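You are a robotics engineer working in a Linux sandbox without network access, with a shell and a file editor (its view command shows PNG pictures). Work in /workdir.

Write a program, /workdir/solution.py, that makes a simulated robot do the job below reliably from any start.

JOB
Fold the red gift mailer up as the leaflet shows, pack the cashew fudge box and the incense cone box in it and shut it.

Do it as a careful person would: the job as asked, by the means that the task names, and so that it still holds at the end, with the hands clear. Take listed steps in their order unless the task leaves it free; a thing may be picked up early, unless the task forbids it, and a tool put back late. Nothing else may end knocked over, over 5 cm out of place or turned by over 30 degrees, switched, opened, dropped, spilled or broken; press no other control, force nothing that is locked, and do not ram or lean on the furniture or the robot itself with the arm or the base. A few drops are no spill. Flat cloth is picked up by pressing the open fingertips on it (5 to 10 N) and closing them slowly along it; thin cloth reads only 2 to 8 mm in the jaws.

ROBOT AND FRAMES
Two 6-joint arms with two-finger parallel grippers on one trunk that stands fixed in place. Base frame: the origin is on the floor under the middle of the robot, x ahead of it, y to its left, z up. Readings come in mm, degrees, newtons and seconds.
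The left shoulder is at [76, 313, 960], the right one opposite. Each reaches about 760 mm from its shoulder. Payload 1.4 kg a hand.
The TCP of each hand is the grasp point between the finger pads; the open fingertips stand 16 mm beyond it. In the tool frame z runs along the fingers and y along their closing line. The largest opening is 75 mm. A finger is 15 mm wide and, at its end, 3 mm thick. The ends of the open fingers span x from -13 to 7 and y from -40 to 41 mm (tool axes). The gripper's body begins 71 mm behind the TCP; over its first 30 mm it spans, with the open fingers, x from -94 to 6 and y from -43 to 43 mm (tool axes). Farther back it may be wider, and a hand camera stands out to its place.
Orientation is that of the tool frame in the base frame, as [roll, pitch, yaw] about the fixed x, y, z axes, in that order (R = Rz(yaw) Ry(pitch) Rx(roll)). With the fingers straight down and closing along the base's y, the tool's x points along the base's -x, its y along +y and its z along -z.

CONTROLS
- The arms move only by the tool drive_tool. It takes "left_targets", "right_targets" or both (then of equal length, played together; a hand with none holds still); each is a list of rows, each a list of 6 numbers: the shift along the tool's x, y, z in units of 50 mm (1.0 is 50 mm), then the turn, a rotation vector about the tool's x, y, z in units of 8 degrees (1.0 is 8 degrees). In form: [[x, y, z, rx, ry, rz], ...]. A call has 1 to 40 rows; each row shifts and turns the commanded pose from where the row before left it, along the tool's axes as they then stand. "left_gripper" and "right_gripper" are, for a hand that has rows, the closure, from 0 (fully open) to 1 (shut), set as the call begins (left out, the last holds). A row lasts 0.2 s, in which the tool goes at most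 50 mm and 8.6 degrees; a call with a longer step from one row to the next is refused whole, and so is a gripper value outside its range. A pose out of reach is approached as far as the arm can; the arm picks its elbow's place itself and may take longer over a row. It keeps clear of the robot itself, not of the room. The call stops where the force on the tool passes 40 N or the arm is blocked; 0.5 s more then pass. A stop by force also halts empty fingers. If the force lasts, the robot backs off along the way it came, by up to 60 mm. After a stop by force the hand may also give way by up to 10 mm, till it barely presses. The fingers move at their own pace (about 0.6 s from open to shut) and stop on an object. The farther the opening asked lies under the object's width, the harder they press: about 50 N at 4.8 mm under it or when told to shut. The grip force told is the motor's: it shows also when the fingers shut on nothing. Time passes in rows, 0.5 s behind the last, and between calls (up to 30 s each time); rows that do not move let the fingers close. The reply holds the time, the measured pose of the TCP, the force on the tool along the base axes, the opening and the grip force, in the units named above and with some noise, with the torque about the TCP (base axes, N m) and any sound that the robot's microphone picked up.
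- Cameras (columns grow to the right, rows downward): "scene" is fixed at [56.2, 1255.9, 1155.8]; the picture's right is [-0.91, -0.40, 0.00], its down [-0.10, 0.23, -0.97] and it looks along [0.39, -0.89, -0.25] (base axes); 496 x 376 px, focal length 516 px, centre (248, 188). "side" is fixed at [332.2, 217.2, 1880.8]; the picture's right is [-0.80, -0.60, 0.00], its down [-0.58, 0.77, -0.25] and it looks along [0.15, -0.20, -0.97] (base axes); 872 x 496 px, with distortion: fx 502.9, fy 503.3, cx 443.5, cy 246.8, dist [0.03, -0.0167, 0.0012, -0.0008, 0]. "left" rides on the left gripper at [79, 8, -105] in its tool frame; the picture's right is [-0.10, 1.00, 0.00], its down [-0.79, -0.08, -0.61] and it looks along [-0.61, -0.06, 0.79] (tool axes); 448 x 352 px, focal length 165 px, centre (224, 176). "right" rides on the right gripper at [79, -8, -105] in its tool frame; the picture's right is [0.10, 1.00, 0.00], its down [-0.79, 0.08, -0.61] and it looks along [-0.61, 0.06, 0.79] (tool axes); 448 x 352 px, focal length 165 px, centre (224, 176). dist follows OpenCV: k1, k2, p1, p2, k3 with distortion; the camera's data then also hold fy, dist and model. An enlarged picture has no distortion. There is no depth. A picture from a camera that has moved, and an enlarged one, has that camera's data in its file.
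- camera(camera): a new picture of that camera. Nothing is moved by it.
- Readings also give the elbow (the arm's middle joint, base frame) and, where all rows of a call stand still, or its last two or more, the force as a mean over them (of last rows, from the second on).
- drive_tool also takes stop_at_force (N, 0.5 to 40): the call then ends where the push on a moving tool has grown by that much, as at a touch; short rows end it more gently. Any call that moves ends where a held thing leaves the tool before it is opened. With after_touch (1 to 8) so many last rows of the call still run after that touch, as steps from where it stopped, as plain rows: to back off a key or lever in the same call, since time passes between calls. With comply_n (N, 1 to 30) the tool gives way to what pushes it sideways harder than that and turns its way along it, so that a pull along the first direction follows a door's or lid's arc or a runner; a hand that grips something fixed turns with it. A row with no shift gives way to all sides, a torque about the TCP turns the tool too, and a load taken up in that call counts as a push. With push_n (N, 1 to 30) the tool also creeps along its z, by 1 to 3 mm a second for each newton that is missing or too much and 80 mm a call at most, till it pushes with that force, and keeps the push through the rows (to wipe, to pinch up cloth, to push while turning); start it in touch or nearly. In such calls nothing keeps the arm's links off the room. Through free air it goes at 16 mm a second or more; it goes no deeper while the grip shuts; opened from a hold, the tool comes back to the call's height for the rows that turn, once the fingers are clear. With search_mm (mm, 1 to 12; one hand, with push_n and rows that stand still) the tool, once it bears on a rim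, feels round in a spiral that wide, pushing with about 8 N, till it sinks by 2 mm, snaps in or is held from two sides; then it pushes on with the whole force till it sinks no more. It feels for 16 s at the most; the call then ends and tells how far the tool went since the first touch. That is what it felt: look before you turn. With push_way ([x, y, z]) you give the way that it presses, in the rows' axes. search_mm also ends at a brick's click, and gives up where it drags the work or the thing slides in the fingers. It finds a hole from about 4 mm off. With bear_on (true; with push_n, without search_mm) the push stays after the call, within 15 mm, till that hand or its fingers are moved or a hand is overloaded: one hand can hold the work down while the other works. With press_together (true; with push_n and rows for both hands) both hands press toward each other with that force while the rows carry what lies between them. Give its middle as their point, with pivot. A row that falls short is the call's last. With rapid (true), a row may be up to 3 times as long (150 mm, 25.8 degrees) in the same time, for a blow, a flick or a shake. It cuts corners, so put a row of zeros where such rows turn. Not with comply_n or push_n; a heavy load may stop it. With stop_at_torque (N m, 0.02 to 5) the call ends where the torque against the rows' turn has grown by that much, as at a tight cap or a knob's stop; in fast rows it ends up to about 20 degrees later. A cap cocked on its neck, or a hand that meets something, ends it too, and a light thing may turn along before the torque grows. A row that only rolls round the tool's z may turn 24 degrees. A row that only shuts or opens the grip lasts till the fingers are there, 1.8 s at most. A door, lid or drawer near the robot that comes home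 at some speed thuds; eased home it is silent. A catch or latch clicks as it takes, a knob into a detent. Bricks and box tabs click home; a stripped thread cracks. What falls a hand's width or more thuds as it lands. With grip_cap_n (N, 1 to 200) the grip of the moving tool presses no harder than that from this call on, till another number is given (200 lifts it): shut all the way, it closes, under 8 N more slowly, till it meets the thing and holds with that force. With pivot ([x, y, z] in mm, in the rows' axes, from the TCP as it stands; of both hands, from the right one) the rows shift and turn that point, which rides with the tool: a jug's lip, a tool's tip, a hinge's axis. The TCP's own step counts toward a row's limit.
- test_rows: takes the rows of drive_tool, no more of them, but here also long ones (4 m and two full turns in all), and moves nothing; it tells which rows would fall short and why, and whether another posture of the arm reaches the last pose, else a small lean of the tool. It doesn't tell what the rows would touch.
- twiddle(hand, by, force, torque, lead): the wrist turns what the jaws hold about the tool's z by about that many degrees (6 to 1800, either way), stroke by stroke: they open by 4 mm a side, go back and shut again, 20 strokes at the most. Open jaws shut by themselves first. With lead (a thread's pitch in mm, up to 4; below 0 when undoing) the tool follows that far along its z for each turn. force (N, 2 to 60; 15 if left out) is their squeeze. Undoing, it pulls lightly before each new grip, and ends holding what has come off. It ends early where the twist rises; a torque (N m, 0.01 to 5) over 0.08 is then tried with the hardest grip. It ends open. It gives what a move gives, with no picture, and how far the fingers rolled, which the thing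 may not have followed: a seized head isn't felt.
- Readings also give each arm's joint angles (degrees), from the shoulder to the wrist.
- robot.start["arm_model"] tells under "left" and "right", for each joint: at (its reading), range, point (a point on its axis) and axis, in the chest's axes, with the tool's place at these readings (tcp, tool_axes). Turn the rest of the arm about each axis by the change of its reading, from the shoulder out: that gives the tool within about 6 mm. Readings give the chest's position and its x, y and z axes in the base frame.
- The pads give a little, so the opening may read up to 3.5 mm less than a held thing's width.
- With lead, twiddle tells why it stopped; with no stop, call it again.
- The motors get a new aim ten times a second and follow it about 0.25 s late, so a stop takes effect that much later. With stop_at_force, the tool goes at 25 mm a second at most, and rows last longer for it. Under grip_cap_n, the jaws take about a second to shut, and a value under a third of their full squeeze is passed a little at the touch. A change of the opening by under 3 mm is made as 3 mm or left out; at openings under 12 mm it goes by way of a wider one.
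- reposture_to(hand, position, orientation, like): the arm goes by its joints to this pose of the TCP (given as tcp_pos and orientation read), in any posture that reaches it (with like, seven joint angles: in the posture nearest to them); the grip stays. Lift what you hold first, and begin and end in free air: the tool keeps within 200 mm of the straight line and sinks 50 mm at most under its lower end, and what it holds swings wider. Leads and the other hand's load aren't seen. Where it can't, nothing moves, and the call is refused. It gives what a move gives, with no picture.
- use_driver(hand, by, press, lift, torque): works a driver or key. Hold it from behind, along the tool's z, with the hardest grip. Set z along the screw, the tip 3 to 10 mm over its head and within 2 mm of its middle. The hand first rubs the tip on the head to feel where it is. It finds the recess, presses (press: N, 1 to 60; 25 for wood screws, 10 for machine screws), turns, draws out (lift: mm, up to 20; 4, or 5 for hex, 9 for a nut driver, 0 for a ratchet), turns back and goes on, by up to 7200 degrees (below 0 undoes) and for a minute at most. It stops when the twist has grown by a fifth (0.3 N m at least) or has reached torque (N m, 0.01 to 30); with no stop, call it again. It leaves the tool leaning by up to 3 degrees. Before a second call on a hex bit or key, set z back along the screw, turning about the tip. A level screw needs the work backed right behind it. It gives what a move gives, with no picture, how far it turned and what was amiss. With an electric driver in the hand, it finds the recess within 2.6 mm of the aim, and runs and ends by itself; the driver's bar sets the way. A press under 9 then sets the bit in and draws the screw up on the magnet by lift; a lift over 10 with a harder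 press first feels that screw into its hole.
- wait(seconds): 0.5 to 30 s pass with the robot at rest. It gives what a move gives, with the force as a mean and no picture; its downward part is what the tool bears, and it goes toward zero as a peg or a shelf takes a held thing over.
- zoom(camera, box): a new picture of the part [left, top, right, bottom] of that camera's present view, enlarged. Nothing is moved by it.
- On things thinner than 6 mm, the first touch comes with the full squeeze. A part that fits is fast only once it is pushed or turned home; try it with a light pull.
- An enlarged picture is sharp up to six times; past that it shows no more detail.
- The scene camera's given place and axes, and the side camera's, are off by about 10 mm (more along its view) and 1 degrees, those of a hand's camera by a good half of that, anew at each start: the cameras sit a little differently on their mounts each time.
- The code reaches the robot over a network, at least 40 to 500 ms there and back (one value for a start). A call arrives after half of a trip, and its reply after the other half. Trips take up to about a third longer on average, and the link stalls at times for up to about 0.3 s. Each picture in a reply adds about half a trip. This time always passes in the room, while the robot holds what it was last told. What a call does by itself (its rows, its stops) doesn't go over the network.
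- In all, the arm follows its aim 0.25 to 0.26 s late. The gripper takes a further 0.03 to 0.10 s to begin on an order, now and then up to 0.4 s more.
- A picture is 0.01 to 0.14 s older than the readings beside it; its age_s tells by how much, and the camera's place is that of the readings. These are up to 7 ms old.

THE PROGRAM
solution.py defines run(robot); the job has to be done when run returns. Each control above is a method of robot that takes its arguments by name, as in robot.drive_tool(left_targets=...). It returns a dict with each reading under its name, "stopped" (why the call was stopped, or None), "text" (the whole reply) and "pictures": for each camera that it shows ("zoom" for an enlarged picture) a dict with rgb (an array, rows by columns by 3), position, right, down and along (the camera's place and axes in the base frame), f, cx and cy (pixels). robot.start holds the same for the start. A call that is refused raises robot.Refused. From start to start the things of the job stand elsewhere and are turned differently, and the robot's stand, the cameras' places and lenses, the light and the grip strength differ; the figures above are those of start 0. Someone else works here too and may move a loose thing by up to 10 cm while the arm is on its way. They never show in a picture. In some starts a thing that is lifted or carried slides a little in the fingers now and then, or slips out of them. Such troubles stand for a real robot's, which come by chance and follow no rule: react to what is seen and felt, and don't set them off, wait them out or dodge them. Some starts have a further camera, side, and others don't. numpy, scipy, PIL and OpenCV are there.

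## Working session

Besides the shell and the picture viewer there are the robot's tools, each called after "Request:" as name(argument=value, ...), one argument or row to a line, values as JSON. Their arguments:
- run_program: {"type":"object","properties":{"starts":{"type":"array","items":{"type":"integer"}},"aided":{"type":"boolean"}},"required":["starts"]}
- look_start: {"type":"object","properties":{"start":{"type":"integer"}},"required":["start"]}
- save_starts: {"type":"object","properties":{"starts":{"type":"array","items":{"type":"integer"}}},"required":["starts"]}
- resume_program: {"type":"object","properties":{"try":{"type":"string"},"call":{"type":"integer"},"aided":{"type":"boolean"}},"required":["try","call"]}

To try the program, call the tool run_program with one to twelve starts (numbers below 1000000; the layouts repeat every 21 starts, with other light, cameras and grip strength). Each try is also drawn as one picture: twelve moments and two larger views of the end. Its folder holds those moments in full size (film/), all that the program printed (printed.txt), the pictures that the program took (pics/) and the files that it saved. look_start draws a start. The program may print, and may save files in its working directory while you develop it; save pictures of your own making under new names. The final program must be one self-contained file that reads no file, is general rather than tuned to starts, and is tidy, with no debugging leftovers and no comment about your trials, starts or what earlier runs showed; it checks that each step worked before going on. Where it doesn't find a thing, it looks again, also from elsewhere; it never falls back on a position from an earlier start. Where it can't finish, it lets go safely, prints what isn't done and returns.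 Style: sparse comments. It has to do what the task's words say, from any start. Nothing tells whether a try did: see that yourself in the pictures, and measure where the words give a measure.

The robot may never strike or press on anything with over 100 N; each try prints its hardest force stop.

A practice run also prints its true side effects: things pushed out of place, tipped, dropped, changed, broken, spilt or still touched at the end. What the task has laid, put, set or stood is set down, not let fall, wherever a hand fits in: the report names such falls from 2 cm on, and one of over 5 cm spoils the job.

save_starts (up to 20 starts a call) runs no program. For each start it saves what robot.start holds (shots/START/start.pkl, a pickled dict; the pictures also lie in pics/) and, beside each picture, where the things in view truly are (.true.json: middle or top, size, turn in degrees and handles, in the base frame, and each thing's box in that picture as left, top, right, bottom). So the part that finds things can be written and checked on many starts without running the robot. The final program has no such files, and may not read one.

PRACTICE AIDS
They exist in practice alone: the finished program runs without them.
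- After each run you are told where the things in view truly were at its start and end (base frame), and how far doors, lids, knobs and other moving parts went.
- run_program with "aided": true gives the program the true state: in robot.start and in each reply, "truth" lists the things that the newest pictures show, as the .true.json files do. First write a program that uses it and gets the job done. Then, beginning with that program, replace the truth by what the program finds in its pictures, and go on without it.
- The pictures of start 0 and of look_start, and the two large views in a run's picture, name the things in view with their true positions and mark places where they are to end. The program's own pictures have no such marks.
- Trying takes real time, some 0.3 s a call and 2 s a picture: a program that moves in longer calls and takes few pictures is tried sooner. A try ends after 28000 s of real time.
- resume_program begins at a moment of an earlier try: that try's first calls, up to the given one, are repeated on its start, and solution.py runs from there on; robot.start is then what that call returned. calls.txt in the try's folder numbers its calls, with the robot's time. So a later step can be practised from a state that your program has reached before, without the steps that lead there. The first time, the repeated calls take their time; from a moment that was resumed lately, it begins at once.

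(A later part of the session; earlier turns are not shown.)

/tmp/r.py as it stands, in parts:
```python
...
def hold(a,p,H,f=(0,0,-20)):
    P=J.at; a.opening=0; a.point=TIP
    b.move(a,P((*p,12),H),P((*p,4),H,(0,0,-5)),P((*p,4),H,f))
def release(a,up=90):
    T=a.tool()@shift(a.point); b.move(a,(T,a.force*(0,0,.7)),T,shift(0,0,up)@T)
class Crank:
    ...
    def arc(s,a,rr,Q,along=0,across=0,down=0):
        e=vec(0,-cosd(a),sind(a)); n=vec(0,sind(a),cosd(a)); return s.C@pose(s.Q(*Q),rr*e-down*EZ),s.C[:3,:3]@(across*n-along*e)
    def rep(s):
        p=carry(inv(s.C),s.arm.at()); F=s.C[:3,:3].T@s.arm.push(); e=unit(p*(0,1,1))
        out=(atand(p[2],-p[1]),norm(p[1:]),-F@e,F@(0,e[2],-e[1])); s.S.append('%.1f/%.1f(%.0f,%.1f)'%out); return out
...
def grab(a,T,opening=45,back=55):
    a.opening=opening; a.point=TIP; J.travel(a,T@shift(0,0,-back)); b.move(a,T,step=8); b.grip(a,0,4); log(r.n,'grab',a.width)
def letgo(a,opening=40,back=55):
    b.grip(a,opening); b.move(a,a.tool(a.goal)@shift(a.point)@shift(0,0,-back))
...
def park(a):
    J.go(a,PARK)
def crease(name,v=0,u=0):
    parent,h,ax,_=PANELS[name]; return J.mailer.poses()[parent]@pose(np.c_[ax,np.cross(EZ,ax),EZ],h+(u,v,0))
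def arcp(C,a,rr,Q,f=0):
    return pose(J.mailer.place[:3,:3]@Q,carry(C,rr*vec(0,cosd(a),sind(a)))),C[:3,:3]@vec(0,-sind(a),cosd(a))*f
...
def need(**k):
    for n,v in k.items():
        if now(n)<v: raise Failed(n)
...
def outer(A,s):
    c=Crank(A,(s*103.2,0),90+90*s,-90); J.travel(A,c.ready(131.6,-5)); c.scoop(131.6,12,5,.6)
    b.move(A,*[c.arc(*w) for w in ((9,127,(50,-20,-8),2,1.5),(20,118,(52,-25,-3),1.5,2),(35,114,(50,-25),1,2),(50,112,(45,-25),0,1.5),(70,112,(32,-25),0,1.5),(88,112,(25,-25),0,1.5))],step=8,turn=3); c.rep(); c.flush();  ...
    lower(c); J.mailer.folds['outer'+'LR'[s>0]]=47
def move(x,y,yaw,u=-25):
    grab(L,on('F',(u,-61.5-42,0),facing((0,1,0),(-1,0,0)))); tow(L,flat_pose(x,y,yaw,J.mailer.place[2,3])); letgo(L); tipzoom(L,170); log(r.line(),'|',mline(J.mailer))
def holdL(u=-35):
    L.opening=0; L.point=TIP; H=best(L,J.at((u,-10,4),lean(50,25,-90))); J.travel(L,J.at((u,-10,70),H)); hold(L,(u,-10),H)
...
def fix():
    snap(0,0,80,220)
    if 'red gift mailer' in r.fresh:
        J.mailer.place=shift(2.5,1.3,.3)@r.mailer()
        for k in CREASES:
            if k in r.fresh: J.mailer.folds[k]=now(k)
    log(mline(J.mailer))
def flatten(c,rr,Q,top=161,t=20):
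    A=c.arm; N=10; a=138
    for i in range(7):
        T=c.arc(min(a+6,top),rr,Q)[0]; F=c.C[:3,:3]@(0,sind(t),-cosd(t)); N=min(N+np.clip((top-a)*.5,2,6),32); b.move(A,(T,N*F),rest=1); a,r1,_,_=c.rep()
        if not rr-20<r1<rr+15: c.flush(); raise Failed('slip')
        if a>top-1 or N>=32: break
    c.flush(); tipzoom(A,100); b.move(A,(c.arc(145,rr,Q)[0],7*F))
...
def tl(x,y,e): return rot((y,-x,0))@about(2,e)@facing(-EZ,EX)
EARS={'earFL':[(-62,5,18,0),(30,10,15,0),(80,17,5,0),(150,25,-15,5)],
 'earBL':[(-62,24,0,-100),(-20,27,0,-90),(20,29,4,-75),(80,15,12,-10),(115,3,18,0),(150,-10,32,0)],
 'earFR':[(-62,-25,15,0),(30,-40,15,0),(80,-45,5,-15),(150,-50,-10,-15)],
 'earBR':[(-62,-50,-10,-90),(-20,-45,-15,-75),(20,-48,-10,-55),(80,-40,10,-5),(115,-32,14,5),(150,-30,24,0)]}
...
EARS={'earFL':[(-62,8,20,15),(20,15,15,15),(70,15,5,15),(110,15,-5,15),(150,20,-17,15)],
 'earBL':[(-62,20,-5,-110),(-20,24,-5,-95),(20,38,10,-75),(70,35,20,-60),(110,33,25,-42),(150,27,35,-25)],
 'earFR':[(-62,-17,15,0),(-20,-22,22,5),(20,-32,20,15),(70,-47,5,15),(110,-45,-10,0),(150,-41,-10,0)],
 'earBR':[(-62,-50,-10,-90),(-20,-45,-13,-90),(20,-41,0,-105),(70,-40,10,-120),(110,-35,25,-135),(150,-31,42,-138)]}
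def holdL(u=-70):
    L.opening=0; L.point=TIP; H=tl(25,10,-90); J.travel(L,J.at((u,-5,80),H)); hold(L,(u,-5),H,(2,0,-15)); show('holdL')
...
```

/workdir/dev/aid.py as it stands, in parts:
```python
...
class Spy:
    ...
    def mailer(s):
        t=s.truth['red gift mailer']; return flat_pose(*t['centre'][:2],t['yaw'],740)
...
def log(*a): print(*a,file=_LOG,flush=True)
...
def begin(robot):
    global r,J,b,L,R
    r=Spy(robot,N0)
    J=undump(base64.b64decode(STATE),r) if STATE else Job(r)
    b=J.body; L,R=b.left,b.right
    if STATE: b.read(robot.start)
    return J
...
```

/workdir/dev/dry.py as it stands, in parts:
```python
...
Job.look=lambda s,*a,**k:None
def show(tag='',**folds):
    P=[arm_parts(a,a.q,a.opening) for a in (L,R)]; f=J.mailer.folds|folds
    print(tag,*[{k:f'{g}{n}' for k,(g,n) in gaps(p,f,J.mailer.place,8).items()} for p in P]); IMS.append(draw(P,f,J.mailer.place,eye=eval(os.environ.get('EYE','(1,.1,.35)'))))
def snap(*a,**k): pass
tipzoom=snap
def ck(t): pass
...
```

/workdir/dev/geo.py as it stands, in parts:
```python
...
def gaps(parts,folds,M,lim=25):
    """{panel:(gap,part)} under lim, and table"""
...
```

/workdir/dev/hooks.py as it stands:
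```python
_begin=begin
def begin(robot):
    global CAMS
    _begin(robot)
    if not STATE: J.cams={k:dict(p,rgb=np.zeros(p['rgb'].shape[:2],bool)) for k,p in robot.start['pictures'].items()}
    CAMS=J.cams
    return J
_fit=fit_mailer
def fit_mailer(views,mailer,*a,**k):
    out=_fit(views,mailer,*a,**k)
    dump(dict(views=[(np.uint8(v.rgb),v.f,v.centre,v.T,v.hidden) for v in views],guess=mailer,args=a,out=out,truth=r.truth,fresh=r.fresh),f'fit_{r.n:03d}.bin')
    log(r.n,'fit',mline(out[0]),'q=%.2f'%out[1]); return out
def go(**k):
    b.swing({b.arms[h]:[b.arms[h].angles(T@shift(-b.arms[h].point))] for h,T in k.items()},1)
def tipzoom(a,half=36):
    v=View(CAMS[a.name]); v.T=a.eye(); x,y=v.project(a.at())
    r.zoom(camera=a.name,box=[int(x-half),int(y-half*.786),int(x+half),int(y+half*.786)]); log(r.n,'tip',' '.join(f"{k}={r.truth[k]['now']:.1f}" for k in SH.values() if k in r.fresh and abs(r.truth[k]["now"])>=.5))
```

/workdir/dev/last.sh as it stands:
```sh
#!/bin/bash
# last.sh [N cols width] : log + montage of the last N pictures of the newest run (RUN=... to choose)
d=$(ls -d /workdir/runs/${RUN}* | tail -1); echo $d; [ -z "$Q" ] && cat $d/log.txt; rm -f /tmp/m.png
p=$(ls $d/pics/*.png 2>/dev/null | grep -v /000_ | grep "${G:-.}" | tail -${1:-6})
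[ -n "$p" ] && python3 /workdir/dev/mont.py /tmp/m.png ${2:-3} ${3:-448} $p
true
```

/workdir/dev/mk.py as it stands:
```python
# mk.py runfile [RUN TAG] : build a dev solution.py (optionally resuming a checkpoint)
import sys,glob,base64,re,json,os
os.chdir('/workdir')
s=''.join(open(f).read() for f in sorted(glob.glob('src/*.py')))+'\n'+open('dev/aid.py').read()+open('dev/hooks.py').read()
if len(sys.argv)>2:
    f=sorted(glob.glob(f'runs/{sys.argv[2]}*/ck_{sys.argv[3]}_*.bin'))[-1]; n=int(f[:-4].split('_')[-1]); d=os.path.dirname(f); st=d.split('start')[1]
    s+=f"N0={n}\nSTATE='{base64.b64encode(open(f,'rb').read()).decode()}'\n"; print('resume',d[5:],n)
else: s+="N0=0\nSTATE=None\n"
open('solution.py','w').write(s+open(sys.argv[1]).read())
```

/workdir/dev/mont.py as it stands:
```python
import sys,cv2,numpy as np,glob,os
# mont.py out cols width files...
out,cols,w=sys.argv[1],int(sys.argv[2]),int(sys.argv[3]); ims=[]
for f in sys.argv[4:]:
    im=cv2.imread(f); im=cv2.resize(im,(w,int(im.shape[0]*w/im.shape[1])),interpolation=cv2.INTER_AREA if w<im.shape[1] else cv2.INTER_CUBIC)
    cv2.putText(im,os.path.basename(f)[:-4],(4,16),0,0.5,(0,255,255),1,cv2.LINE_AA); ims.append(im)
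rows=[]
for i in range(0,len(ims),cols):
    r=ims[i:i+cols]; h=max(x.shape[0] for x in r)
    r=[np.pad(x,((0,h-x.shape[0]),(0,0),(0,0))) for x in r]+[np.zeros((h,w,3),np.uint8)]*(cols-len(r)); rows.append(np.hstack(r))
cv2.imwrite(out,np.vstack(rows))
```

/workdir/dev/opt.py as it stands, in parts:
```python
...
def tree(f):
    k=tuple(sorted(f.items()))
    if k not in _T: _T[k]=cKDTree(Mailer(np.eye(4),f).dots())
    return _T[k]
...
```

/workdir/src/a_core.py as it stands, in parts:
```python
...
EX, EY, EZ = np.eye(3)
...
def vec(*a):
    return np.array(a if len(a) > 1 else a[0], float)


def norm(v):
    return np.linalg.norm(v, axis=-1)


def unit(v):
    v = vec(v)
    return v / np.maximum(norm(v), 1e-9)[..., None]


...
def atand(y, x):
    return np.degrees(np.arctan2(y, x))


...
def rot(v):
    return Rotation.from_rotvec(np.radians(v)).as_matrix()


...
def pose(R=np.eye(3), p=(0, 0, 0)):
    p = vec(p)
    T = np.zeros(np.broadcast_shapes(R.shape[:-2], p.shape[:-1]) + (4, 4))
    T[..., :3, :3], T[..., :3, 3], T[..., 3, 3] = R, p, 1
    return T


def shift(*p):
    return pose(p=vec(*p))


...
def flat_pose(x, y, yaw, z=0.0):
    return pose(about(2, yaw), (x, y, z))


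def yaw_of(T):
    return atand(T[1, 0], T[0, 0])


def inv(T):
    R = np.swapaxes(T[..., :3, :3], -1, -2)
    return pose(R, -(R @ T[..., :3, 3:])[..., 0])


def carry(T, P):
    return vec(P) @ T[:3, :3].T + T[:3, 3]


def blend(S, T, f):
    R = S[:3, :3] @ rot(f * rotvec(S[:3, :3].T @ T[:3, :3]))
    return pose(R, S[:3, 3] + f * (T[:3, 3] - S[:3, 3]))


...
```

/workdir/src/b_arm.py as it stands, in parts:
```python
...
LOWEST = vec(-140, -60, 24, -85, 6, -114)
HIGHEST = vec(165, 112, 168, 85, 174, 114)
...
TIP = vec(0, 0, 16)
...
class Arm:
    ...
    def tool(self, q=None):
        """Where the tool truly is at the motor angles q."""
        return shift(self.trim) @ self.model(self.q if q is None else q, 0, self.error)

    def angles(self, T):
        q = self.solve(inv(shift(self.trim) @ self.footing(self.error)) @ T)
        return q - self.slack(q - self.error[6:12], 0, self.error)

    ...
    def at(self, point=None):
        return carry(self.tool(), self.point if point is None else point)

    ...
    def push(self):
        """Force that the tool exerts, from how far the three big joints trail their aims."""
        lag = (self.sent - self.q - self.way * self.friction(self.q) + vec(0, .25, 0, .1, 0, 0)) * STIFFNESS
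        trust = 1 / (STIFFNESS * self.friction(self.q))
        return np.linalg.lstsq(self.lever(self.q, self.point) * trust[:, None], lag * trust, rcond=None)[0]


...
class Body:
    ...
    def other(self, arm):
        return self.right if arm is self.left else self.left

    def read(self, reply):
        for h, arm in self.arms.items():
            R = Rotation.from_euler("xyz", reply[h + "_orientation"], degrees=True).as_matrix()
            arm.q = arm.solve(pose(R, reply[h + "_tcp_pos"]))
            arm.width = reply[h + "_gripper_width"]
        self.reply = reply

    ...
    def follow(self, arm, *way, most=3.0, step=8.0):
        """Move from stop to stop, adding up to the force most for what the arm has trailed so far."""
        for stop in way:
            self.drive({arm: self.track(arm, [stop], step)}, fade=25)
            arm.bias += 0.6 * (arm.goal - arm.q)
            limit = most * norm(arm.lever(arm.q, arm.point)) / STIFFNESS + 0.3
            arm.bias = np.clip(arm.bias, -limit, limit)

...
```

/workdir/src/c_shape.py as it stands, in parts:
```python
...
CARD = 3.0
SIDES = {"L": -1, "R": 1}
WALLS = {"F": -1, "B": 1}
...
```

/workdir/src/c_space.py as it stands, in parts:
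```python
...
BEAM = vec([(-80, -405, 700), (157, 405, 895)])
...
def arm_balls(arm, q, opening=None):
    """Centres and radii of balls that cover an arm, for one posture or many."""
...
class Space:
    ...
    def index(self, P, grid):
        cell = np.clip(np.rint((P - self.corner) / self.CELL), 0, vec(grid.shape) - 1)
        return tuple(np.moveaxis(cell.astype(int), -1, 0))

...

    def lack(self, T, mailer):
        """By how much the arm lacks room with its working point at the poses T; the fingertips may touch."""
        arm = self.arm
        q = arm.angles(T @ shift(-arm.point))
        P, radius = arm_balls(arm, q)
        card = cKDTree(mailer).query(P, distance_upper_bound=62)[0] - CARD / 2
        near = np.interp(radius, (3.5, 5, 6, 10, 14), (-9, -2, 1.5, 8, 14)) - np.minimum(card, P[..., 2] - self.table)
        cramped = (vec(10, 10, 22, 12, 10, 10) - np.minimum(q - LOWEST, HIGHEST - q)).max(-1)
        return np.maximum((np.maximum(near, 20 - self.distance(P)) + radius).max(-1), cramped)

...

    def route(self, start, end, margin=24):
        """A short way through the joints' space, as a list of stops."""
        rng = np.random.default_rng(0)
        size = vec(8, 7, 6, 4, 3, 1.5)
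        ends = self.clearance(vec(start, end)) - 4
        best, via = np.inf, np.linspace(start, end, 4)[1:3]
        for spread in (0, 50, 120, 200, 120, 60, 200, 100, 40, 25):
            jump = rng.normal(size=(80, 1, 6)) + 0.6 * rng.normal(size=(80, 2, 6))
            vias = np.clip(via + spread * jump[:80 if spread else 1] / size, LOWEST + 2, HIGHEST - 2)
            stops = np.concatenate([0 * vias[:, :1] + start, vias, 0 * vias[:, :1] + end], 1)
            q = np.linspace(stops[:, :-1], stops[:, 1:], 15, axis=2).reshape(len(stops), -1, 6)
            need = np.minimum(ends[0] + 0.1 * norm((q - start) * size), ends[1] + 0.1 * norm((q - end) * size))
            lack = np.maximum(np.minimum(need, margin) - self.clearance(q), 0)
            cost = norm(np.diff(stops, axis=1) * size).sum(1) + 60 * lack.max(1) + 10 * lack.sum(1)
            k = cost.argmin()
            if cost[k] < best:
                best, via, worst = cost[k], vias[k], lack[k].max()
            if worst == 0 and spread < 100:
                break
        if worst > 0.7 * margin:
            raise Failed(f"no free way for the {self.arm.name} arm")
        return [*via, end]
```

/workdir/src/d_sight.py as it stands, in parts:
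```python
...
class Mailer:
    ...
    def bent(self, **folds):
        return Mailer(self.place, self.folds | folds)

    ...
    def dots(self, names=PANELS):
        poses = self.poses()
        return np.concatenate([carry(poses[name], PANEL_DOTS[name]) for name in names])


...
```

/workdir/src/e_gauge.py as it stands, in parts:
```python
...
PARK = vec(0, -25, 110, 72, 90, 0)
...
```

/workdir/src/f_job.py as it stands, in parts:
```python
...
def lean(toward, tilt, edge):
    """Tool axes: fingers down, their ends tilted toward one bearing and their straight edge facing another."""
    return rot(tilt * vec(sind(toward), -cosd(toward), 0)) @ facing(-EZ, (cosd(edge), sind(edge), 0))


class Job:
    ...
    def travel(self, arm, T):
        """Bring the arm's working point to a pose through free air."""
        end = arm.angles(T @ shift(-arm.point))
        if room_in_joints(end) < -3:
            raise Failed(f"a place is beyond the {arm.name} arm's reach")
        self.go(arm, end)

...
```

```bash
cd /workdir && cat >> dev/y1.py <<'EOF'
EARS['earFL']=[(-62,10,25,15),(-20,12,30,12),(20,20,27,3),(70,30,10,0),(110,30,-3,-10),(155,27,-13,-30)]
def front4():
    P=J.at; c=Crank(R,(-25,-61.5),90,180)
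    T=L.tool()@shift(TIP); b.move(L,(T,-14*EZ),T,P((-75,5,80),lean(25,12,180)),P((-140,0,130),lean(19,5,180))); c.rep()
    flatten(c,48,(34,-4),162,13); show('F161',F=161,earFL=-75,earFR=-75)
    b.move(R,*[c.arc(a,50,(40,-4),(a-85)/25,(a-85)/14) for a in (130,115,100,85)],c.arc(60,55,(40,)),step=6)
    b.move(R,c.arc(60,110,(30,))); J.mailer.folds|=dict(F=85,earFL=-39,earFR=-39); fix()
def ear3(A,name,top=160,rr=40):
    s=SIDES[name[-1]]; w=WALLS[name[-2]]; C=crease(name,w*61.5); A.opening=0; A.point=TIP; a0=J.mailer.folds[name]; K=vec(EARS[name])
    W=lambda a,rr=None,f=1,z=None:arcp(crease(name,w*(61.5+(z or np.interp(a,(20,65,top),(13,21,10))))),a,rr or np.interp(a,(20,100),(43,38)),tl(*[np.interp(a,K[:,0],k) for k in K.T[1:]]),f*np.clip((a-a0)/50,0,1))
    J.travel(A,shift(0,0,25)@W(a0-30,47)[0]); an=np.arange(top,a0-25,-20.)[::-1]; S=[]
    for a in an:
        b.follow(A,W(a)); p=carry(inv(C),A.at()); S.append('%.0f/%.0f/%.0f:%.1f'%(atand(p[2],p[1]),norm(p[1:]),abs(p[0]),norm(A.push())))
        if int(top-a) in(0,140): show(a,**{name:a+8})
    log(name,*S); tipzoom(A,120)
    b.move(A,*[W(a,rr,0,10) for a in np.linspace(top-15,50,5)],shift(0,0,70)@W(45,55)[0],step=12); J.mailer.folds[name]=88; tipzoom(A,150); need(**{name:70})
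def holdR():
    R.opening=0; R.point=TIP; H=tl(-28,8,-140); J.travel(R,J.at((25,-15,90),H)); hold(R,(25,-15),H,(-2,0,-20)); show('holdR')
EOF
cat dev/y1.py > /tmp/r.py; cat >> /tmp/r.py <<'EOF'
def run(robot):
    begin(robot); front4(); ck('F'); park(R); move(375,294,-95); fix(); ck('P2'); holdL(); ear3(R,'earBR'); ear3(R,'earFR'); ck('earsR')
    outer(R,1); release(L); J.travel(R,J.at((330,0,160),tl(-20,0,-90))); fix(); ck('outerR'); move(400,202,-92); fix(); ck('P3')
    J.travel(L,J.at((-170,-20,130),tl(10,10,-40))); holdR(); ear3(L,'earBL'); ear3(L,'earFL'); ck('earsL'); outer(L,-1); fix(); ck('outerL')
EOF
python3 dev/mk.py /tmp/r.py 057 F140; python3 dev/dry.py | sed "s/'table': '[-0-9]*f0', 'base': '[-0-9]*f0'//" | cut -c1-160 | tail -32
```

```text
resume 057_start28 125
front4:1272<run:1288 room 35 l4 | arms 12 plate plate | table 43 f2
F161 {'tuck': '4plate'} {}
holdL {, 'lid': '-2j5', 'tuck': '2j5', 'wingL': '-7j5'} {}
20.0 {, 'lid': '-2j5', 'tuck': '2j5', 'wingL': '-7j5'} {'earBR': '-2f0'}
160.0 {, 'lid': '-2j5', 'tuck': '2j5', 'wingL': '-7j5'} {'table': '8f0', 'base': '4f0', 'B': '3f1', 'earBR': '-1f0', 'wingR': '-4plate', 'F': '2cam'}
go:939<travel:932<ear3:1279<run:1288 room 8 r4 | arms 17 cam BEAM | table 34 f2
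follow:333<ear3:1281<run:1288 room 37 r3 | arms 14 motor BEAM | table 34 f2
follow:333<ear3:1281<run:1288 room 44 r3 | arms 11 motor BEAM | table 34 f2
follow:333<ear3:1281<run:1288 room 52 r3 | arms 12 motor BEAM | table 34 f2
follow:333<ear3:1281<run:1288 room 61 r2 | arms 14 motor BEAM | table 34 f2
20.0 {, 'lid': '-2j5', 'tuck': '2j5', 'wingL': '-7j5'} {'earFR': '0f0'}
160.0 {, 'lid': '-2j5', 'tuck': '2j5', 'wingL': '-7j5'} {'base': '4f0', 'F': '3f0', 'earFR': '-2f0', 'B': '-1plate', 'lid': '-1j5', 'earBR': '1plate', 'wingR': 
ear3:1284<run:1288 room 47 r3 | arms 56 f2 f2 | table 7 cam
holdR {} {, 'earFR': '-12plate', 'earBR': '-11f3', 'outerR': '-11plate', 'topR': '-8plate', 'B': '-4plate', 'F': '2plate', 'lid': '-16j5', 'wingR': '-14j5', 'in
20.0 {'earBL': '-2f0'} {, 'earFR': '-12plate', 'earBR': '-11f3', 'outerR': '-11plate', 'topR': '-8plate', 'B': '-4plate', 'F': '2plate', 'lid': '-16j5', 'wingR'
160.0 {'B': '5f1', 'earBL': '0f0', , 'wingL': '1plate'} {'table': '1f0', 'base': '-1f0', 'earFR': '-12plate', 'earBR': '-11f3', 'outerR': '-11plate', 'topR': '-
20.0 {'earFL': '0f0'} {, 'earFR': '-12plate', 'earBR': '-11f3', 'outerR': '-11plate', 'topR': '-8plate', 'B': '-4plate', 'F': '2plate', 'lid': '-16j5', 'wingR':
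160.0 {'base': '5f0', 'earFL': '-2f0', 'earBL': '1plate', 'F': '5f0'} {, 'earFR': '-12plate', 'earBR': '-11f3', 'outerR': '-11plate', 'topR': '-8plate', 'B': '-
dry ok
```

```bash
cd /workdir && python3 - <<'EOF'
s=open('src/c_space.py').read()
i=s.index("    def lack(self"); j=s.index("    def route(self")
s=s[:i]+s[j:]
s+='''

def crowding(arm, T, card, table, others):
    """How much room the arm lacks with its working point at the poses T; only the fingertips may touch."""
    q = arm.angles(T @ shift(-arm.point))
    P, radius = arm_balls(arm, q)
    wish = radius + np.interp(radius, (3.5, 5, 6, 10, 14), (-9, -1, 2.5, 8, 13))
    lacks = [wish + CARD / 2 - card.query(P, distance_upper_bound=62)[0], wish + table - P[..., 2],
             0.7 * (radius + 24 - norm(P - np.clip(P, *BEAM))),
             1.3 * (vec(10, 10, 20, 12, 10, 10) - np.minimum(q - LOWEST, HIGHEST - q))]
    lacks += [0.6 * (radius + size + 30 - tree.query(P, distance_upper_bound=125)[0]) for size, tree in others]
    return sum(np.maximum(lack.max(-1), 0) ** 2 for lack in lacks)


def ease(arm, poses, mailers, other, postures, freedom=30):
    """Turn the hand away from the wished poses, smoothly and as little as gives it room."""
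    rng = np.random.default_rng(0)
    cards = [cKDTree(mailer.dots()) for mailer in mailers]
    P, radius = arm_balls(other, vec(postures))
    others = [(size, cKDTree(P[:, (radius > low) & (radius <= high)].reshape(-1, 3)))
              for low, size, high in ((0, 7, 10), (10, 14, 20), (20, 31, 33), (33, 38, 99))]
    wished = vec(poses)[:, None]
    turns = np.zeros((len(poses), 3))
    for spread in freedom * vec(1, 0.45, 0.2):
        tries = turns[:, None] + unit(rng.normal(size=(160, 3))) * np.linspace(0, 1, 160)[:, None] ** 0.45 * spread
        choices = wished @ pose(rot(tries.reshape(-1, 3)).reshape(len(poses), -1, 3, 3))
        total, before = np.zeros(1), []
        for i, card in enumerate(cards):
            steps = total + (norm(tries[i, :, None] - tries[i - 1]) / 6) ** 2 * (i > 0)
            before.append(steps.argmin(1))
            total = (steps.min(1) + (norm(tries[i]) / 10) ** 2
                     + crowding(arm, choices[i], card, mailers[i].place[2, 3], others))
        picks = [total.argmin()]
        for links in before[:0:-1]:
            picks.insert(0, links[picks[0]])
        turns = tries[range(len(picks)), picks]
    return choices[range(len(picks)), picks]
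'''
open('src/c_space.py','w').write(s)
EOF
cat >> dev/y1.py <<'EOF'
def untl(T):
    Q=J.mailer.place[:3,:3].T@T[:3,:3]; t=np.degrees(np.arccos(-Q[2,2]))*unit(Q[:2,2]); E=rot((t[1],-t[0],0)).T@Q; return '(%.0f,%.0f,%.0f)'%(*t,yaw_of(E))
def earplan(A,name,top=160):
    s=SIDES[name[-1]]; w=WALLS[name[-2]]; A.opening=0; A.point=TIP; a0=J.mailer.folds[name]; K=vec(EARS[name]); an=np.arange(top,a0-25,-20.)[::-1]
    W=lambda a,rr,z:arcp(crease(name,w*(61.5+z)),a,rr,tl(*[np.interp(a,K[:,0],k) for k in K.T[1:]]),np.clip((a-a0)/50,0,1))
    return np.r_[a0-30,an],[W(a0-30,47,38)]+[W(a,np.interp(a,(20,100),(43,38)),np.interp(a,(20,65,top),(13,21,10))) for a in an]
def earq(A,*names): return [A.angles(T@shift(-TIP)) for n in names for T,_ in earplan(A,n)[1]]
def ear3(A,name,top=160):
    an,W=earplan(A,name,top); O=b.other(A); a0=J.mailer.folds[name]; C=crease(name,WALLS[name[-2]]*61.5)
    Ts=ease(A,[T for T,_ in W],[J.mailer.bent(**{name:max(a+8,a0)}) for a in an],O,[O.goal]); W=list(zip(Ts,[F for _,F in W])); S=[]; say(name,*[untl(T) for T in Ts[::2]],untl(Ts[-1]))
    J.travel(A,Ts[0])
    for a,w in zip(an[1:],W[1:]):
        b.follow(A,w); p=carry(inv(C),A.at()); S.append('%.0f/%.0f/%.0f:%.1f'%(atand(p[2],p[1]),norm(p[1:]),abs(p[0]),norm(A.push())))
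        if int(top-a) in(0,140): show(a,A,**{name:a+8})
    log(name,*S); tipzoom(A,120)
    back=[shift(0,0,Ts[-1][2,3]-T[2,3])@T for a,T in zip(an,Ts) if a>45][::-1]
    b.move(A,*back,shift(0,0,60)@back[-1]@shift(0,0,-20),step=12); J.mailer.folds[name]=88; tipzoom(A,150); need(**{name:70})
def holder(A,p,H,qs,N=20):
    A.opening=0; A.point=TIP; T=ease(A,[J.at((*p,4),H)],[J.mailer],b.other(A),qs+[b.other(A).goal],45)[0]; H=J.mailer.place[:3,:3].T@T[:3,:3]; say('hold',untl(T))
    J.travel(A,J.at((*p,90),H)); hold(A,p,H,(2*A.side,0,-N)); show('hold',A)
def say(*a): log(*a)
EOF
python3 - <<'EOF'
s=open('/workdir/dev/dry.py').read()
s=s.replace("def show(tag='',**folds):","def say(*a): print(*a)\ndef show(tag='',only=None,**folds):").replace("gaps(p,f,J.mailer.place,8).items()} for p in P])","gaps(p,f,J.mailer.place,7).items() if n!='f0'} for p,a in zip(P,(L,R)) if only in(a,None)])")
open('/workdir/dev/dry.py','w').write(s)
EOF
cat dev/y1.py > /tmp/r.py; cat >> /tmp/r.py <<'EOF'
def run(robot):
    begin(robot); front4(); ck('F'); park(R); move(375,294,-95); fix(); ck('P2'); holder(L,(-50,5),tl(22,22,195),earq(R,'earBR','earFR')); ear3(R,'earFR'); ear3(R,'earBR'); ck('earsR')
    outer(R,1); release(L); J.travel(R,J.at((330,0,160),tl(-20,0,-90))); fix(); ck('outerR'); move(400,202,-92); fix(); ck('P3')
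    J.travel(L,J.at((-170,-20,130),tl(10,10,-40))); holder(R,(20,-10),tl(-22,15,0),earq(L,'earBL','earFL')); ear3(L,'earBL'); ear3(L,'earFL'); ck('earsL'); outer(L,-1); fix(); ck('outerL')
EOF
python3 dev/mk.py /tmp/r.py 057 F140; time python3 dev/dry.py | cut -c1-160 | tail -32
```

```text
resume 057_start28 125
follow:333<ear3:1310<run:1320 room 63 r3 | arms 19 motor BEAM | table 25 cam
20.0 {}
follow:333<ear3:1310<run:1320 room 64 r2 | arms 65 j4 BEAM | table 11 cam
follow:333<ear3:1310<run:1320 room 62 r2 | arms 67 cam BEAM | table 9 cam
follow:333<ear3:1310<run:1320 room 59 r2 | arms 54 cam BEAM | table 9 cam
follow:333<ear3:1310<run:1320 room 55 r2 | arms 53 cam BEAM | table 10 cam
follow:333<ear3:1310<run:1320 room 50 r2 | arms 56 cam BEAM | table 11 plate
160.0 {}
ear3:1314<run:1320 room 50 r2 | arms 55 cam BEAM | table -1 cam
earBR (-61,-3,-89) (-53,-16,-84) (-46,-1,-102) (-45,7,-114) (-47,22,-124) (-53,32,-121) (-57,28,-117)
follow:333<ear3:1310<run:1320 room 40 r5 | arms 146 motor BEAM | table 10 plate
follow:333<ear3:1310<run:1320 room 24 r3 | arms 146 motor BEAM | table 9 plate
20.0 {}
follow:333<ear3:1310<run:1320 room 23 r6 | arms 83 cam BEAM | table 11 plate
follow:333<ear3:1310<run:1320 room 25 r6 | arms 94 cam BEAM | table 5 plate
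160.0 {'B': '-6f1', 'earBR': '-5f1', 'table': '5plate', 'wingR': '-1plate', 'outerR': '1plate', 'topR': '1plate', 'innerR': '4plate'}
ear3:1314<run:1320 room 20 r6 | arms 81 cam BEAM | table 5 plate
hold (-44,3,10)
hold:1041<holder:1317<run:1322 LAG right [ 1.  9.  3. 14.  3.  0.] 168 27
hold {'F': '5plate', 'earFR': '2plate', 'outerR': '0cam', 'topR': '-1stalk', 'innerR': '-7stalk', 'tuck': '0j5'}
earBL (8,-4,-124) (10,-9,-104) (38,1,-75) (40,14,-62) (37,26,-46) (32,37,-32) (30,43,-25)
20.0 {}
follow:333<ear3:1310<run:1322 room 31 l3 | arms 22 cam f2 | table 10 plate
160.0 {'wingL': '7plate'}
ear3:1314<run:1322 room 31 l3 | arms 22 cam f2 | table 10 plate
earFL (28,25,-2) (26,34,-6) (23,29,1) (27,20,-0) (30,7,-2) (30,-5,-11) (28,-13,-18) (28,-13,-18)
follow:333<ear3:1310<run:1322 room 18 l3 | arms 32 cam BEAM | table 10 f2
follow:333<ear3:1310<run:1322 room 19 l3 | arms 31 cam BEAM | table 8 plate
follow:333<ear3:1310<run:1322 room 20 l3 | arms 43 cam BEAM | table 10 plate
20.0 {}
160.0 {'earBL': '5plate'}
dry ok
real	0m23.924s
user	0m21.510s
sys	0m0.737s
```

```bash
cd /workdir && cat dev/y1.py > /tmp/r.py; cat >> /tmp/r.py <<'EOF'
def run(robot):
    begin(robot); J.mailer.folds|=dict(F=88,B=88,earFL=-35,earFR=-35)
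    for pl in ((373,292,-95),(400,288,-108),(420,275,-120),(435,255,-132),(400,200,-92)):
        J.mailer.place=flat_pose(*pl,740); print(pl)
        for name in('earFR','earBR'):
            an,W=earplan(R,name); k=[0,2,4,6,8,10,11]; ms=[J.mailer.bent(**{name:max(a+8,-35)}) for a in an[k]]
            Ts=ease(R,[W[i][0] for i in k],ms,L,[PARK],35); print(name,*[untl(T)+'%.0f'%np.sqrt(crowding(R,T,cKDTree(m.dots()),740,[])) for T,m in zip(Ts,ms)])
EOF
python3 dev/mk.py /tmp/r.py 057 F140; python3 dev/dry.py
```

```text
resume 057_start28 125
(373, 292, -95)
earFR (-14,18,-1)0 (-16,26,-3)1 (-36,29,-1)0 (-47,18,-22)0 (-51,12,-45)0 (-57,4,-65)0 (-60,-5,-69)2
earBR (-54,-9,-94)0 (-48,-16,-91)4 (-43,-2,-107)0 (-43,6,-119)0 (-40,19,-133)0 (-41,35,-137)0 (-41,37,-139)7
(400, 288, -108)
earFR (-21,16,10)1 (-16,24,5)1 (-34,27,1)0 (-47,17,-20)0 (-51,12,-45)0 (-58,4,-63)0 (-59,-7,-62)2
earBR (-48,-18,-82)0 (-43,-23,-81)1 (-43,-4,-100)0 (-43,11,-113)0 (-37,31,-126)1 (-25,47,-128)3 (-37,45,-132)10
(420, 275, -120)
earFR (-26,14,24)0 (-20,22,17)4 (-34,21,11)0 (-48,16,-13)0 (-52,8,-38)0 (-59,4,-62)0 (-59,-7,-62)2
earBR (-48,-18,-83)0 (-42,-25,-81)1 (-45,-9,-96)0 (-49,-1,-104)0 (-55,11,-112)0 (-63,17,-106)9 (-61,19,-107)14
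(435, 255, -132)
earFR (-33,9,33)0 (-26,15,28)7 (-35,17,20)0 (-49,11,-9)0 (-52,10,-41)0 (-58,4,-63)0 (-59,-7,-62)2
earBR (-49,-19,-81)0 (-45,-24,-79)1 (-47,-9,-95)0 (-54,1,-101)0 (-60,12,-105)1 (-63,17,-106)9 (-62,19,-107)14
(400, 200, -92)
earFR (-13,21,-1)0 (-16,27,-1)0 (-33,31,-1)0 (-45,19,-23)0 (-51,12,-45)0 (-58,4,-63)0 (-61,-3,-64)4
earBR (-58,-8,-85)0 (-54,-15,-83)4 (-46,0,-102)0 (-43,10,-118)0 (-39,22,-135)0 (-34,35,-144)0 (-33,40,-149)2
dry ok
```

```bash
cd /workdir && sed -i 's/back=\[shift(0,0,Ts\[-1\]\[2,3\]-T\[2,3\])@T/back=[shift(0,0,max(Ts[-1][2,3]-T[2,3],-5)*(a>85))@T/' dev/y1.py; sed -i 's/wish + table - P\[..., 2\],/1.3 * (wish + table - P[..., 2] + 4 * (radius > 7)),/' src/c_space.py; cat dev/y1.py > /tmp/r.py; cat >> /tmp/r.py <<'EOF'
def run(robot):
    begin(robot); front4(); ck('F'); park(R); move(375,294,-95); fix(); ck('P2'); holder(L,(-80,0),tl(22,22,195),earq(R,'earBR','earFR')); ear3(R,'earBR'); ear3(R,'earFR'); ck('earsR')
    outer(R,1); release(L); J.travel(R,J.at((330,0,160),tl(-20,0,-90))); fix(); ck('outerR'); move(400,202,-92); fix(); ck('P3')
    J.travel(L,J.at((-170,-20,130),tl(10,10,-40))); holder(R,(25,-10),tl(-22,15,0),earq(L,'earBL','earFL'),18); ear3(L,'earBL'); ear3(L,'earFL'); ck('earsL'); outer(L,-1); fix(); ck('outerL')
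EOF
python3 dev/mk.py /tmp/r.py 057 F140; time python3 dev/dry.py | cut -c1-160 | tail -32
```

```text
resume 057_start28 125
front4:1283<run:1320 room 35 l4 | arms 12 plate plate | table 43 f2
F161 {'tuck': '4plate'} {}
hold (36,15,-160)
go:950<travel:943<holder:1317<run:1320 room 2 l6 | arms 90 plate BEAM | table 111 cam
hold {}
earBR (-57,-3,-89) (-50,-16,-85) (-43,1,-103) (-43,10,-117) (-41,24,-132) (-40,38,-138) (-37,40,-141)
20.0 {}
160.0 {'B': '3f1', 'wingR': '1plate', 'F': '2cam'}
earFR (-10,19,-0) (-5,23,-2) (-23,28,-1) (-44,24,-7) (-48,14,-26) (-48,8,-32) (-50,-9,-27) (-50,-9,-27)
go:950<travel:943<ear3:1308<run:1320 room 11 r4 | arms 18 cam BEAM | table 25 cam
follow:333<ear3:1310<run:1320 room 24 r3 | arms 16 cam BEAM | table 25 cam
follow:333<ear3:1310<run:1320 room 22 r3 | arms 16 motor BEAM | table 25 cam
follow:333<ear3:1310<run:1320 room 35 r3 | arms 15 motor BEAM | table 25 cam
follow:333<ear3:1310<run:1320 room 56 r3 | arms 16 motor BEAM | table 25 cam
follow:333<ear3:1310<run:1320 room 63 r3 | arms 19 motor BEAM | table 25 cam
20.0 {}
follow:333<ear3:1310<run:1320 room 51 r2 | arms 88 f2 f2 | table 11 cam
160.0 {'F': '3f2', 'lid': '3plate', 'earBR': '6plate', 'wingR': '4plate', 'tuck': '6j5'}
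ear3:1314<run:1320 room 51 r2 | arms 65 j4 BEAM | table 10 cam
go:950<travel:943<grab:1068<run:1321 room 2 l6 | arms 82 f3 BEAM | table 121 f2
hold (-43,-1,20)
hold {'F': '5plate', 'earFR': '-4plate', 'topR': '-2cam', 'innerR': '-8stalk', 'outerR': '-2cam', 'tuck': '-5j5'}
earBL (8,-4,-124) (10,-9,-104) (38,1,-75) (40,14,-62) (37,26,-46) (32,38,-31) (28,42,-24)
20.0 {}
160.0 {'wingL': '7plate'}
earFL (25,23,-5) (25,33,-7) (22,28,1) (25,21,0) (31,8,-2) (30,-5,-11) (27,-13,-16) (27,-13,-16)
20.0 {}
160.0 {'earBL': '5plate'}
dry ok
real	0m26.571s
user	0m25.142s
sys	0m0.690s
```

```bash
cd /workdir && cat >> dev/y1.py <<'EOF'
def clamp(A,u,t):
    grab(A,J.at((u,-61.5,40),tl(t,0,180 if A is L else 0)),40,50); show('clamp',A)
def tow2(A,x,y,yaw):
    M0=J.mailer.place; M1=flat_pose(x,y,yaw,M0[2,3]); G=inv(M0)@A.tool(A.goal)@shift(A.point)
    b.move(A,*[blend(M0,M1,f)@G for f in np.linspace(0,1,7)],step=10,turn=5); J.mailer.place=M1; show('tow',A)
def bear(A,f=(0,0,-15)):
    b.move(A,(A.tool(A.goal)@shift(A.point),J.mailer.place[:3,:3]@f))
EOF
cat dev/y1.py > /tmp/r.py; cat >> /tmp/r.py <<'EOF'
def run(robot):
    begin(robot); front4(); ck('F'); park(R); clamp(L,-45,15); tow2(L,375,294,-95); bear(L); fix(); ck('P2'); ear3(R,'earBR'); ear3(R,'earFR'); fix(); ck('earsR')
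    bear(L,(2.5,0,-17)); outer(R,1); J.travel(R,J.at((330,0,160),tl(-20,0,-90))); bear(L,(0,0,0)); fix(); ck('outerR'); tow2(L,400,202,-92); letgo(L); fix(); ck('P3')
    J.travel(L,J.at((-170,-20,130),tl(10,10,-40))); clamp(R,25,-28); bear(R); fix(); ear3(L,'earBL'); ear3(L,'earFL'); fix(); ck('earsL'); bear(R,(-2.5,0,-17)); outer(L,-1); fix(); ck('outerL')
EOF
python3 dev/mk.py /tmp/r.py 057 F140; time python3 dev/dry.py | cut -c1-160 | grep -v "arms 1[4-9] [a-z]* BEAM" | tail -32
```

```text
resume 057_start28 125
front4:1283<run:1327 room 35 l4 | arms 12 plate plate | table 43 f2
F161 {'tuck': '4plate'} {}
clamp {'F': '-3f1'}
tow {'F': '-3f1', 'tuck': '2j5'}
earBR (-57,-3,-89) (-50,-16,-85) (-43,1,-103) (-43,10,-117) (-41,24,-132) (-40,38,-138) (-37,40,-140)
20.0 {}
160.0 {'B': '2f1', 'wingR': '0plate', 'F': '2cam'}
earFR (-18,19,-1) (-9,24,-6) (-23,28,-1) (-44,24,-7) (-48,14,-26) (-48,8,-32) (-50,-9,-27) (-50,-9,-27)
follow:333<ear3:1310<run:1327 room 33 r3 | arms 13 motor BEAM | table 44 f2
20.0 {}
follow:333<ear3:1310<run:1327 room 51 r2 | arms 28 plate f2 | table 11 cam
160.0 {'F': '3f2', 'lid': '3plate', 'earBR': '6plate', 'wingR': '4plate', 'tuck': '6j5'}
ear3:1314<run:1327 room 51 r2 | arms 28 plate plate | table 10 cam
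outer:1156<run:1328 room 33 r3 | arms 11 plate f0 | table 32 f2
lower:1153<outer:1157<run:1328 room 40 r3 | arms 19 plate f0 | table 79 f2
tow {'F': '-3f1', 'tuck': '5j5'}
clamp {'F': '-4f1'}
earBL (8,-4,-124) (10,-9,-104) (38,-0,-75) (40,13,-63) (38,25,-46) (36,37,-35) (34,41,-34)
20.0 {}
160.0 {'B': '4f1', 'wingL': '3plate', 'F': '3cam'}
earFL (25,23,-5) (25,33,-7) (22,28,1) (26,21,-1) (30,9,-4) (32,2,-18) (32,-5,-38) (32,-5,-38)
20.0 {}
160.0 {'earBL': '4f2', 'F': '0f2'}
outer:1156<run:1329 room 29 l5 | arms 14 f0 plate | table 32 f2
dry ok
real	0m25.529s
user	0m23.395s
sys	0m0.696s
```

```bash
cd /workdir && sed -i 's/clamp(L,-45,15)/clamp(L,-55,15)/; s/clamp(R,25,-28)/clamp(R,35,-28)/' /tmp/r.py; python3 dev/mk.py /tmp/r.py 057 F140
```

```text
resume 057_start28 125
```

Request:
resume_program(
  try="057_start28",
  call=125,
  aided=true,
)

```text
start 28: the program ran to its end; ended at 524 s after 118 calls; force stops 0; side effects: gift box front is still touched; picture: runs/060_start28/film.png
truly, at the start (base frame, mm): red gift mailer middle [498.0, 224.0, 741.0], turned -60.0 degrees; cashew fudge box middle [391.0, -28.0, 753.0], turned 169.0 degrees; red gift mailer inside top [502.0, 226.0, 743.0], turned -60.0 degrees; incense cone box middle [376.0, -120.0, 752.0], turned 174.0 degrees; red gift mailer left front ear middle [355.0, 288.0, 741.0], turned to -0.0 degrees (shut 90.0, open 0.0); red gift mailer front wall middle [418.0, 177.0, 741.0], turned to 0.0 degrees (shut 90.0, open 0.0); red gift mailer left outer wall middle [431.0, 341.0, 741.0], turned to 0.0 degrees (shut 90.0, open 0.0); red gift mailer left wall top middle [413.0, 371.0, 741.0], turned to 0.0 degrees (shut 90.0, open 0.0); red gift mailer left inner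 wall middle [396.0, 400.0, 741.0], turned to 0.0 degrees (shut 90.0, open 0.0); red gift mailer left back ear middle [514.0, 380.0, 741.0], turned to 0.0 degrees (shut 90.0, open 0.0); red gift mailer right front ear middle [483.0, 67.0, 741.0], turned to -0.0 degrees (shut 90.0, open 0.0); red gift mailer back wall middle [579.0, 270.0, 741.0], turned to -0.0 degrees (shut 90.0, open 0.0); red gift mailer right outer wall middle [566.0, 107.0, 741.0], turned to 0.0 degrees (shut 90.0, open 0.0); red gift mailer right wall top middle [583.0, 77.0, 741.0], turned to 0.0 degrees (shut 90.0, open 0.0); gold gift tray middle [384.0, -72.0, 746.0], turned 171.0 degrees; red gift mailer left lid wing middle [601.0, 416.0, 741.0], turned to 0.0 degrees (shut 90.0, open 0.0)
truly, at the end (base frame, mm): red gift mailer middle [403.0, 203.0, 742.0], turned -92.0 degrees; cashew fudge box middle [391.0, -28.0, 753.0], turned 169.0 degrees; red gift mailer inside top [407.0, 203.0, 743.0], turned -92.0 degrees; incense cone box middle [376.0, -120.0, 752.0], turned 174.0 degrees; red gift mailer front wall middle [341.0, 205.0, 773.0], turned to 89.7 degrees (shut 90.0, open 0.0); red gift mailer left inner wall middle [407.0, 382.0, 808.0], turned to 1.4 degrees (shut 90.0, open 0.0); red gift mailer right front ear middle [366.0, 102.0, 772.0], turned to 85.5 degrees (shut 90.0, open 0.0); red gift mailer left wall top middle [407.0, 357.0, 785.0], turned to 1.4 degrees (shut 90.0, open 0.0); red gift mailer right outer wall middle [399.0, 76.0, 762.0], turned to 39.5 degrees (shut 90.0, open 0.0); red gift mailer right back ear middle [437.0, 102.0, 774.0], turned to 89.5 degrees (shut 90.0, open 0.0); red gift mailer left lid wing middle [479.0, 317.0, 865.0], turned to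 1.4 degrees (shut 90.0, open 0.0); red gift mailer right wall top middle [399.0, 49.0, 784.0], turned to 1.2 degrees (shut 90.0, open 0.0); red gift mailer left outer wall middle [406.0, 331.0, 762.0], turned to 40.6 degrees (shut 90.0, open 0.0); red gift mailer back wall middle [467.0, 202.0, 773.0], turned to 84.5 degrees (shut 90.0, open 0.0); red gift mailer left front ear middle [371.0, 304.0, 772.0], turned to 89.4 degrees (shut 90.0, open 0.0); red gift mailer left back ear middle [442.0, 304.0, 774.0], turned to 86.5 degrees (shut 90.0, open 0.0)
truly, parts that move: red gift mailer left front ear turns from 90 (shut) to 0 (open) degrees: -0 at the start, -39.4 to 171.8 on the way, 89.4 at the end; red gift mailer front wall turns from 90 (shut) to 0 (open) degrees: 0 at the start, 0 to 151.8 on the way, 89.7 at the end; red gift mailer left outer wall turns from 90 (shut) to 0 (open) degrees: 0 at the start, 0 to 87.3 on the way, 40.6 at the end; red gift mailer left wall top turns from 90 (shut) to 0 (open) degrees: 0 at the start, 0 to 6.4 on the way, 1.4 at the end; red gift mailer left inner wall turns from 90 (shut) to 0 (open) degrees: 0 at the start, 0 to 5.7 on the way, 1.4 at the end; red gift mailer left back ear turns from 90 (shut) to 0 (open) degrees: 0 at the start, -35 to 166.8 on the way, 86.5 at the end; red gift mailer right front ear turns from 90 (shut) to 0 (open) degrees: -0 at the start, -39.4 to 161.5 on the way, 85.5 at the end; red gift mailer back wall turns from 90 (shut) to 0 (open) degrees: -0 at the start, -0 to 93 on the way, 84.5 at the end
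```

```bash
cd /workdir && G=zoom dev/last.sh 24 6 250 | sed 's/ear//g' | grep -v "^\["
```

```text
/workdir/runs/060_start28
129 144.2/47.7(3,11.0) 150.9/51.5(6,15.0) 155.5/51.9(5,22.1) 161.2/49.7(3,25.4)
130 tip F=151.8 B=92.0 lid=0.7 tuck=1.4 FL=-36.8 FR=-36.8 BL=-34.9
134 snap F=89 B=91 lid=1 tuck=1 FL=-20 FR=-20 BL=-35
== ck F 134 28s
138 grab 2.6
141 snap F=90 B=86 tuck=1 FL=-20 FR=-20 BL=-35
== ck P2 141 64s
BR (-57,-7,-84) (-54,-15,-80) (-44,-3,-101) (-42,7,-117) (-39,21,-131) (-40,35,-137) (-38,38,-141)
BR -38/43/10:0.7 -30/42/20:2.7 7/44/10:0.7 30/49/13:2.6 38/41/15:1.6 59/42/17:1.5 81/43/17:1.2 99/41/17:2.2 122/40/20:3.0 137/36/10:4.7 163/39/14:4.0
154 tip F=89.6 B=80.9 FL=-19.9 FR=-19.9 BR=172.0
156 tip F=90.1 B=78.8 FL=-19.9 FR=-19.9 BR=89.6
FR (-15,22,-0) (-17,26,-0) (-36,30,0) (-46,18,-18) (-48,7,-36) (-48,-4,-33) (-48,-12,-24)
FR -39/44/15:0.8 -21/45/10:0.6 -1/55/7:2.1 15/48/9:3.3 46/47/18:1.9 68/43/29:1.6 82/41/23:1.2 101/39/18:1.6 124/38/18:1.7 141/39/14:1.8 157/40/11:1.7
169 tip F=89.9 B=80.1 FL=-19.9 FR=161.5 BL=-34.7 BR=89.6
171 tip F=89.7 B=81.0 FL=-19.9 FR=83.3 BL=-34.7 BR=89.6
172 snap F=90 B=81 FL=-20 FR=83 BL=-35 BR=90
== ck sR 172 207s
182 tip F=89.4 B=86.2 wingR=1.2 FL=-19.9 FR=83.3 BL=-34.9 BR=89.6 outerL=0.6 outerR=11.3 topR=7.8 innerR=7.1
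182 -0.4/128.2(5,-2.3) 3.2/127.9(4,2.0) 5.6/127.7(5,1.8) 5.9/127.4(6,-0.9) 6.0/128.6(6,-1.1) 13.4/115.9(5,0.1)
183 92.5/118.7(-1,-0.2)
184 tip F=89.5 tuck=1.3 wingR=1.2 FL=-19.9 FR=89.5 BR=89.6 outerL=0.6 outerR=89.2 topR=5.7 innerR=5.2
188 snap F=90 B=86 FL=-20 FR=86 BL=-35 BR=90 outerL=1 innerR=1
== ck outerR 188 304s
192 snap F=88 B=86 wingR=1 FL=-20 BL=-35 topR=1 innerR=1
== ck P3 192 320s
196 grab 2.6
198 snap F=90 B=86 FL=-20 FR=85 BR=90 outerR=40 topR=1 innerR=1
BL (41,5,-100) (47,8,-88) (45,2,-72) (40,13,-63) (37,23,-48) (35,35,-35) (35,39,-33)
BL -36/43/15:0.9 -23/44/16:0.9 2/42/12:1.4 29/47/9:1.3 49/46/19:1.7 65/44/21:2.4 83/43/19:2.4 102/44/15:2.6 121/44/15:2.6 136/41/13:3.1 157/38/8:3.0
211 tip F=89.8 B=81.5 FL=-19.8 FR=85.7 BL=166.8 BR=89.5 outerR=39.6 topR=1.2
213 tip F=89.9 B=81.5 FL=-19.8 FR=85.7 BL=86.5 BR=89.5 outerR=39.6 topR=1.2
FL (18,19,11) (17,24,10) (21,25,3) (28,13,1) (31,1,-8) (31,-6,-28) (29,-9,-39)
FL -48/45/13:0.9 -26/43/14:1.6 2/46/14:3.3 20/45/14:3.1 44/49/19:1.8 59/39/19:1.7 82/43/20:1.3 101/40/17:1.5 122/38/14:1.9 142/38/14:1.0 162/39/11:1.0
226 tip F=89.9 B=81.5 FL=171.8 FR=85.8 BL=86.5 BR=89.5 outerR=39.6 topR=1.2 innerR=1.2
228 tip F=89.9 B=81.5 FL=89.4 FR=85.8 BL=86.5 BR=89.5 outerR=39.6 topR=1.2
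229 snap F=90 B=82 FL=89 FR=86 BL=86 BR=90 outerR=40 topR=1
== ck sL 229 490s
239 tip F=89.5 B=84.5 wingL=1.4 FL=89.4 FR=85.3 BL=86.5 BR=89.5 outerL=6.7 outerR=39.5 topL=5.1 topR=1.2 innerL=4.6
239 -0.6/129.5(5,-0.6) 4.4/129.3(5,2.7) 6.5/130.0(5,-3.5) 5.9/130.5(5,0.1) 5.4/131.1(5,1.4) 7.2/123.4(3,1.8)
240 90.1/114.4(2,1.0)
241 tip F=89.6 wingL=1.4 FL=89.4 FR=85.5 BL=89.1 BR=89.5 outerL=87.3 outerR=39.5 topL=6.2 topR=1.2 innerL=5.5
243 snap F=90 B=84 wingL=1 FL=89 FR=86 BL=86 BR=90 outerL=41 outerR=40 topL=1 topR=1 innerL=1
== ck outerL 243 598s
```

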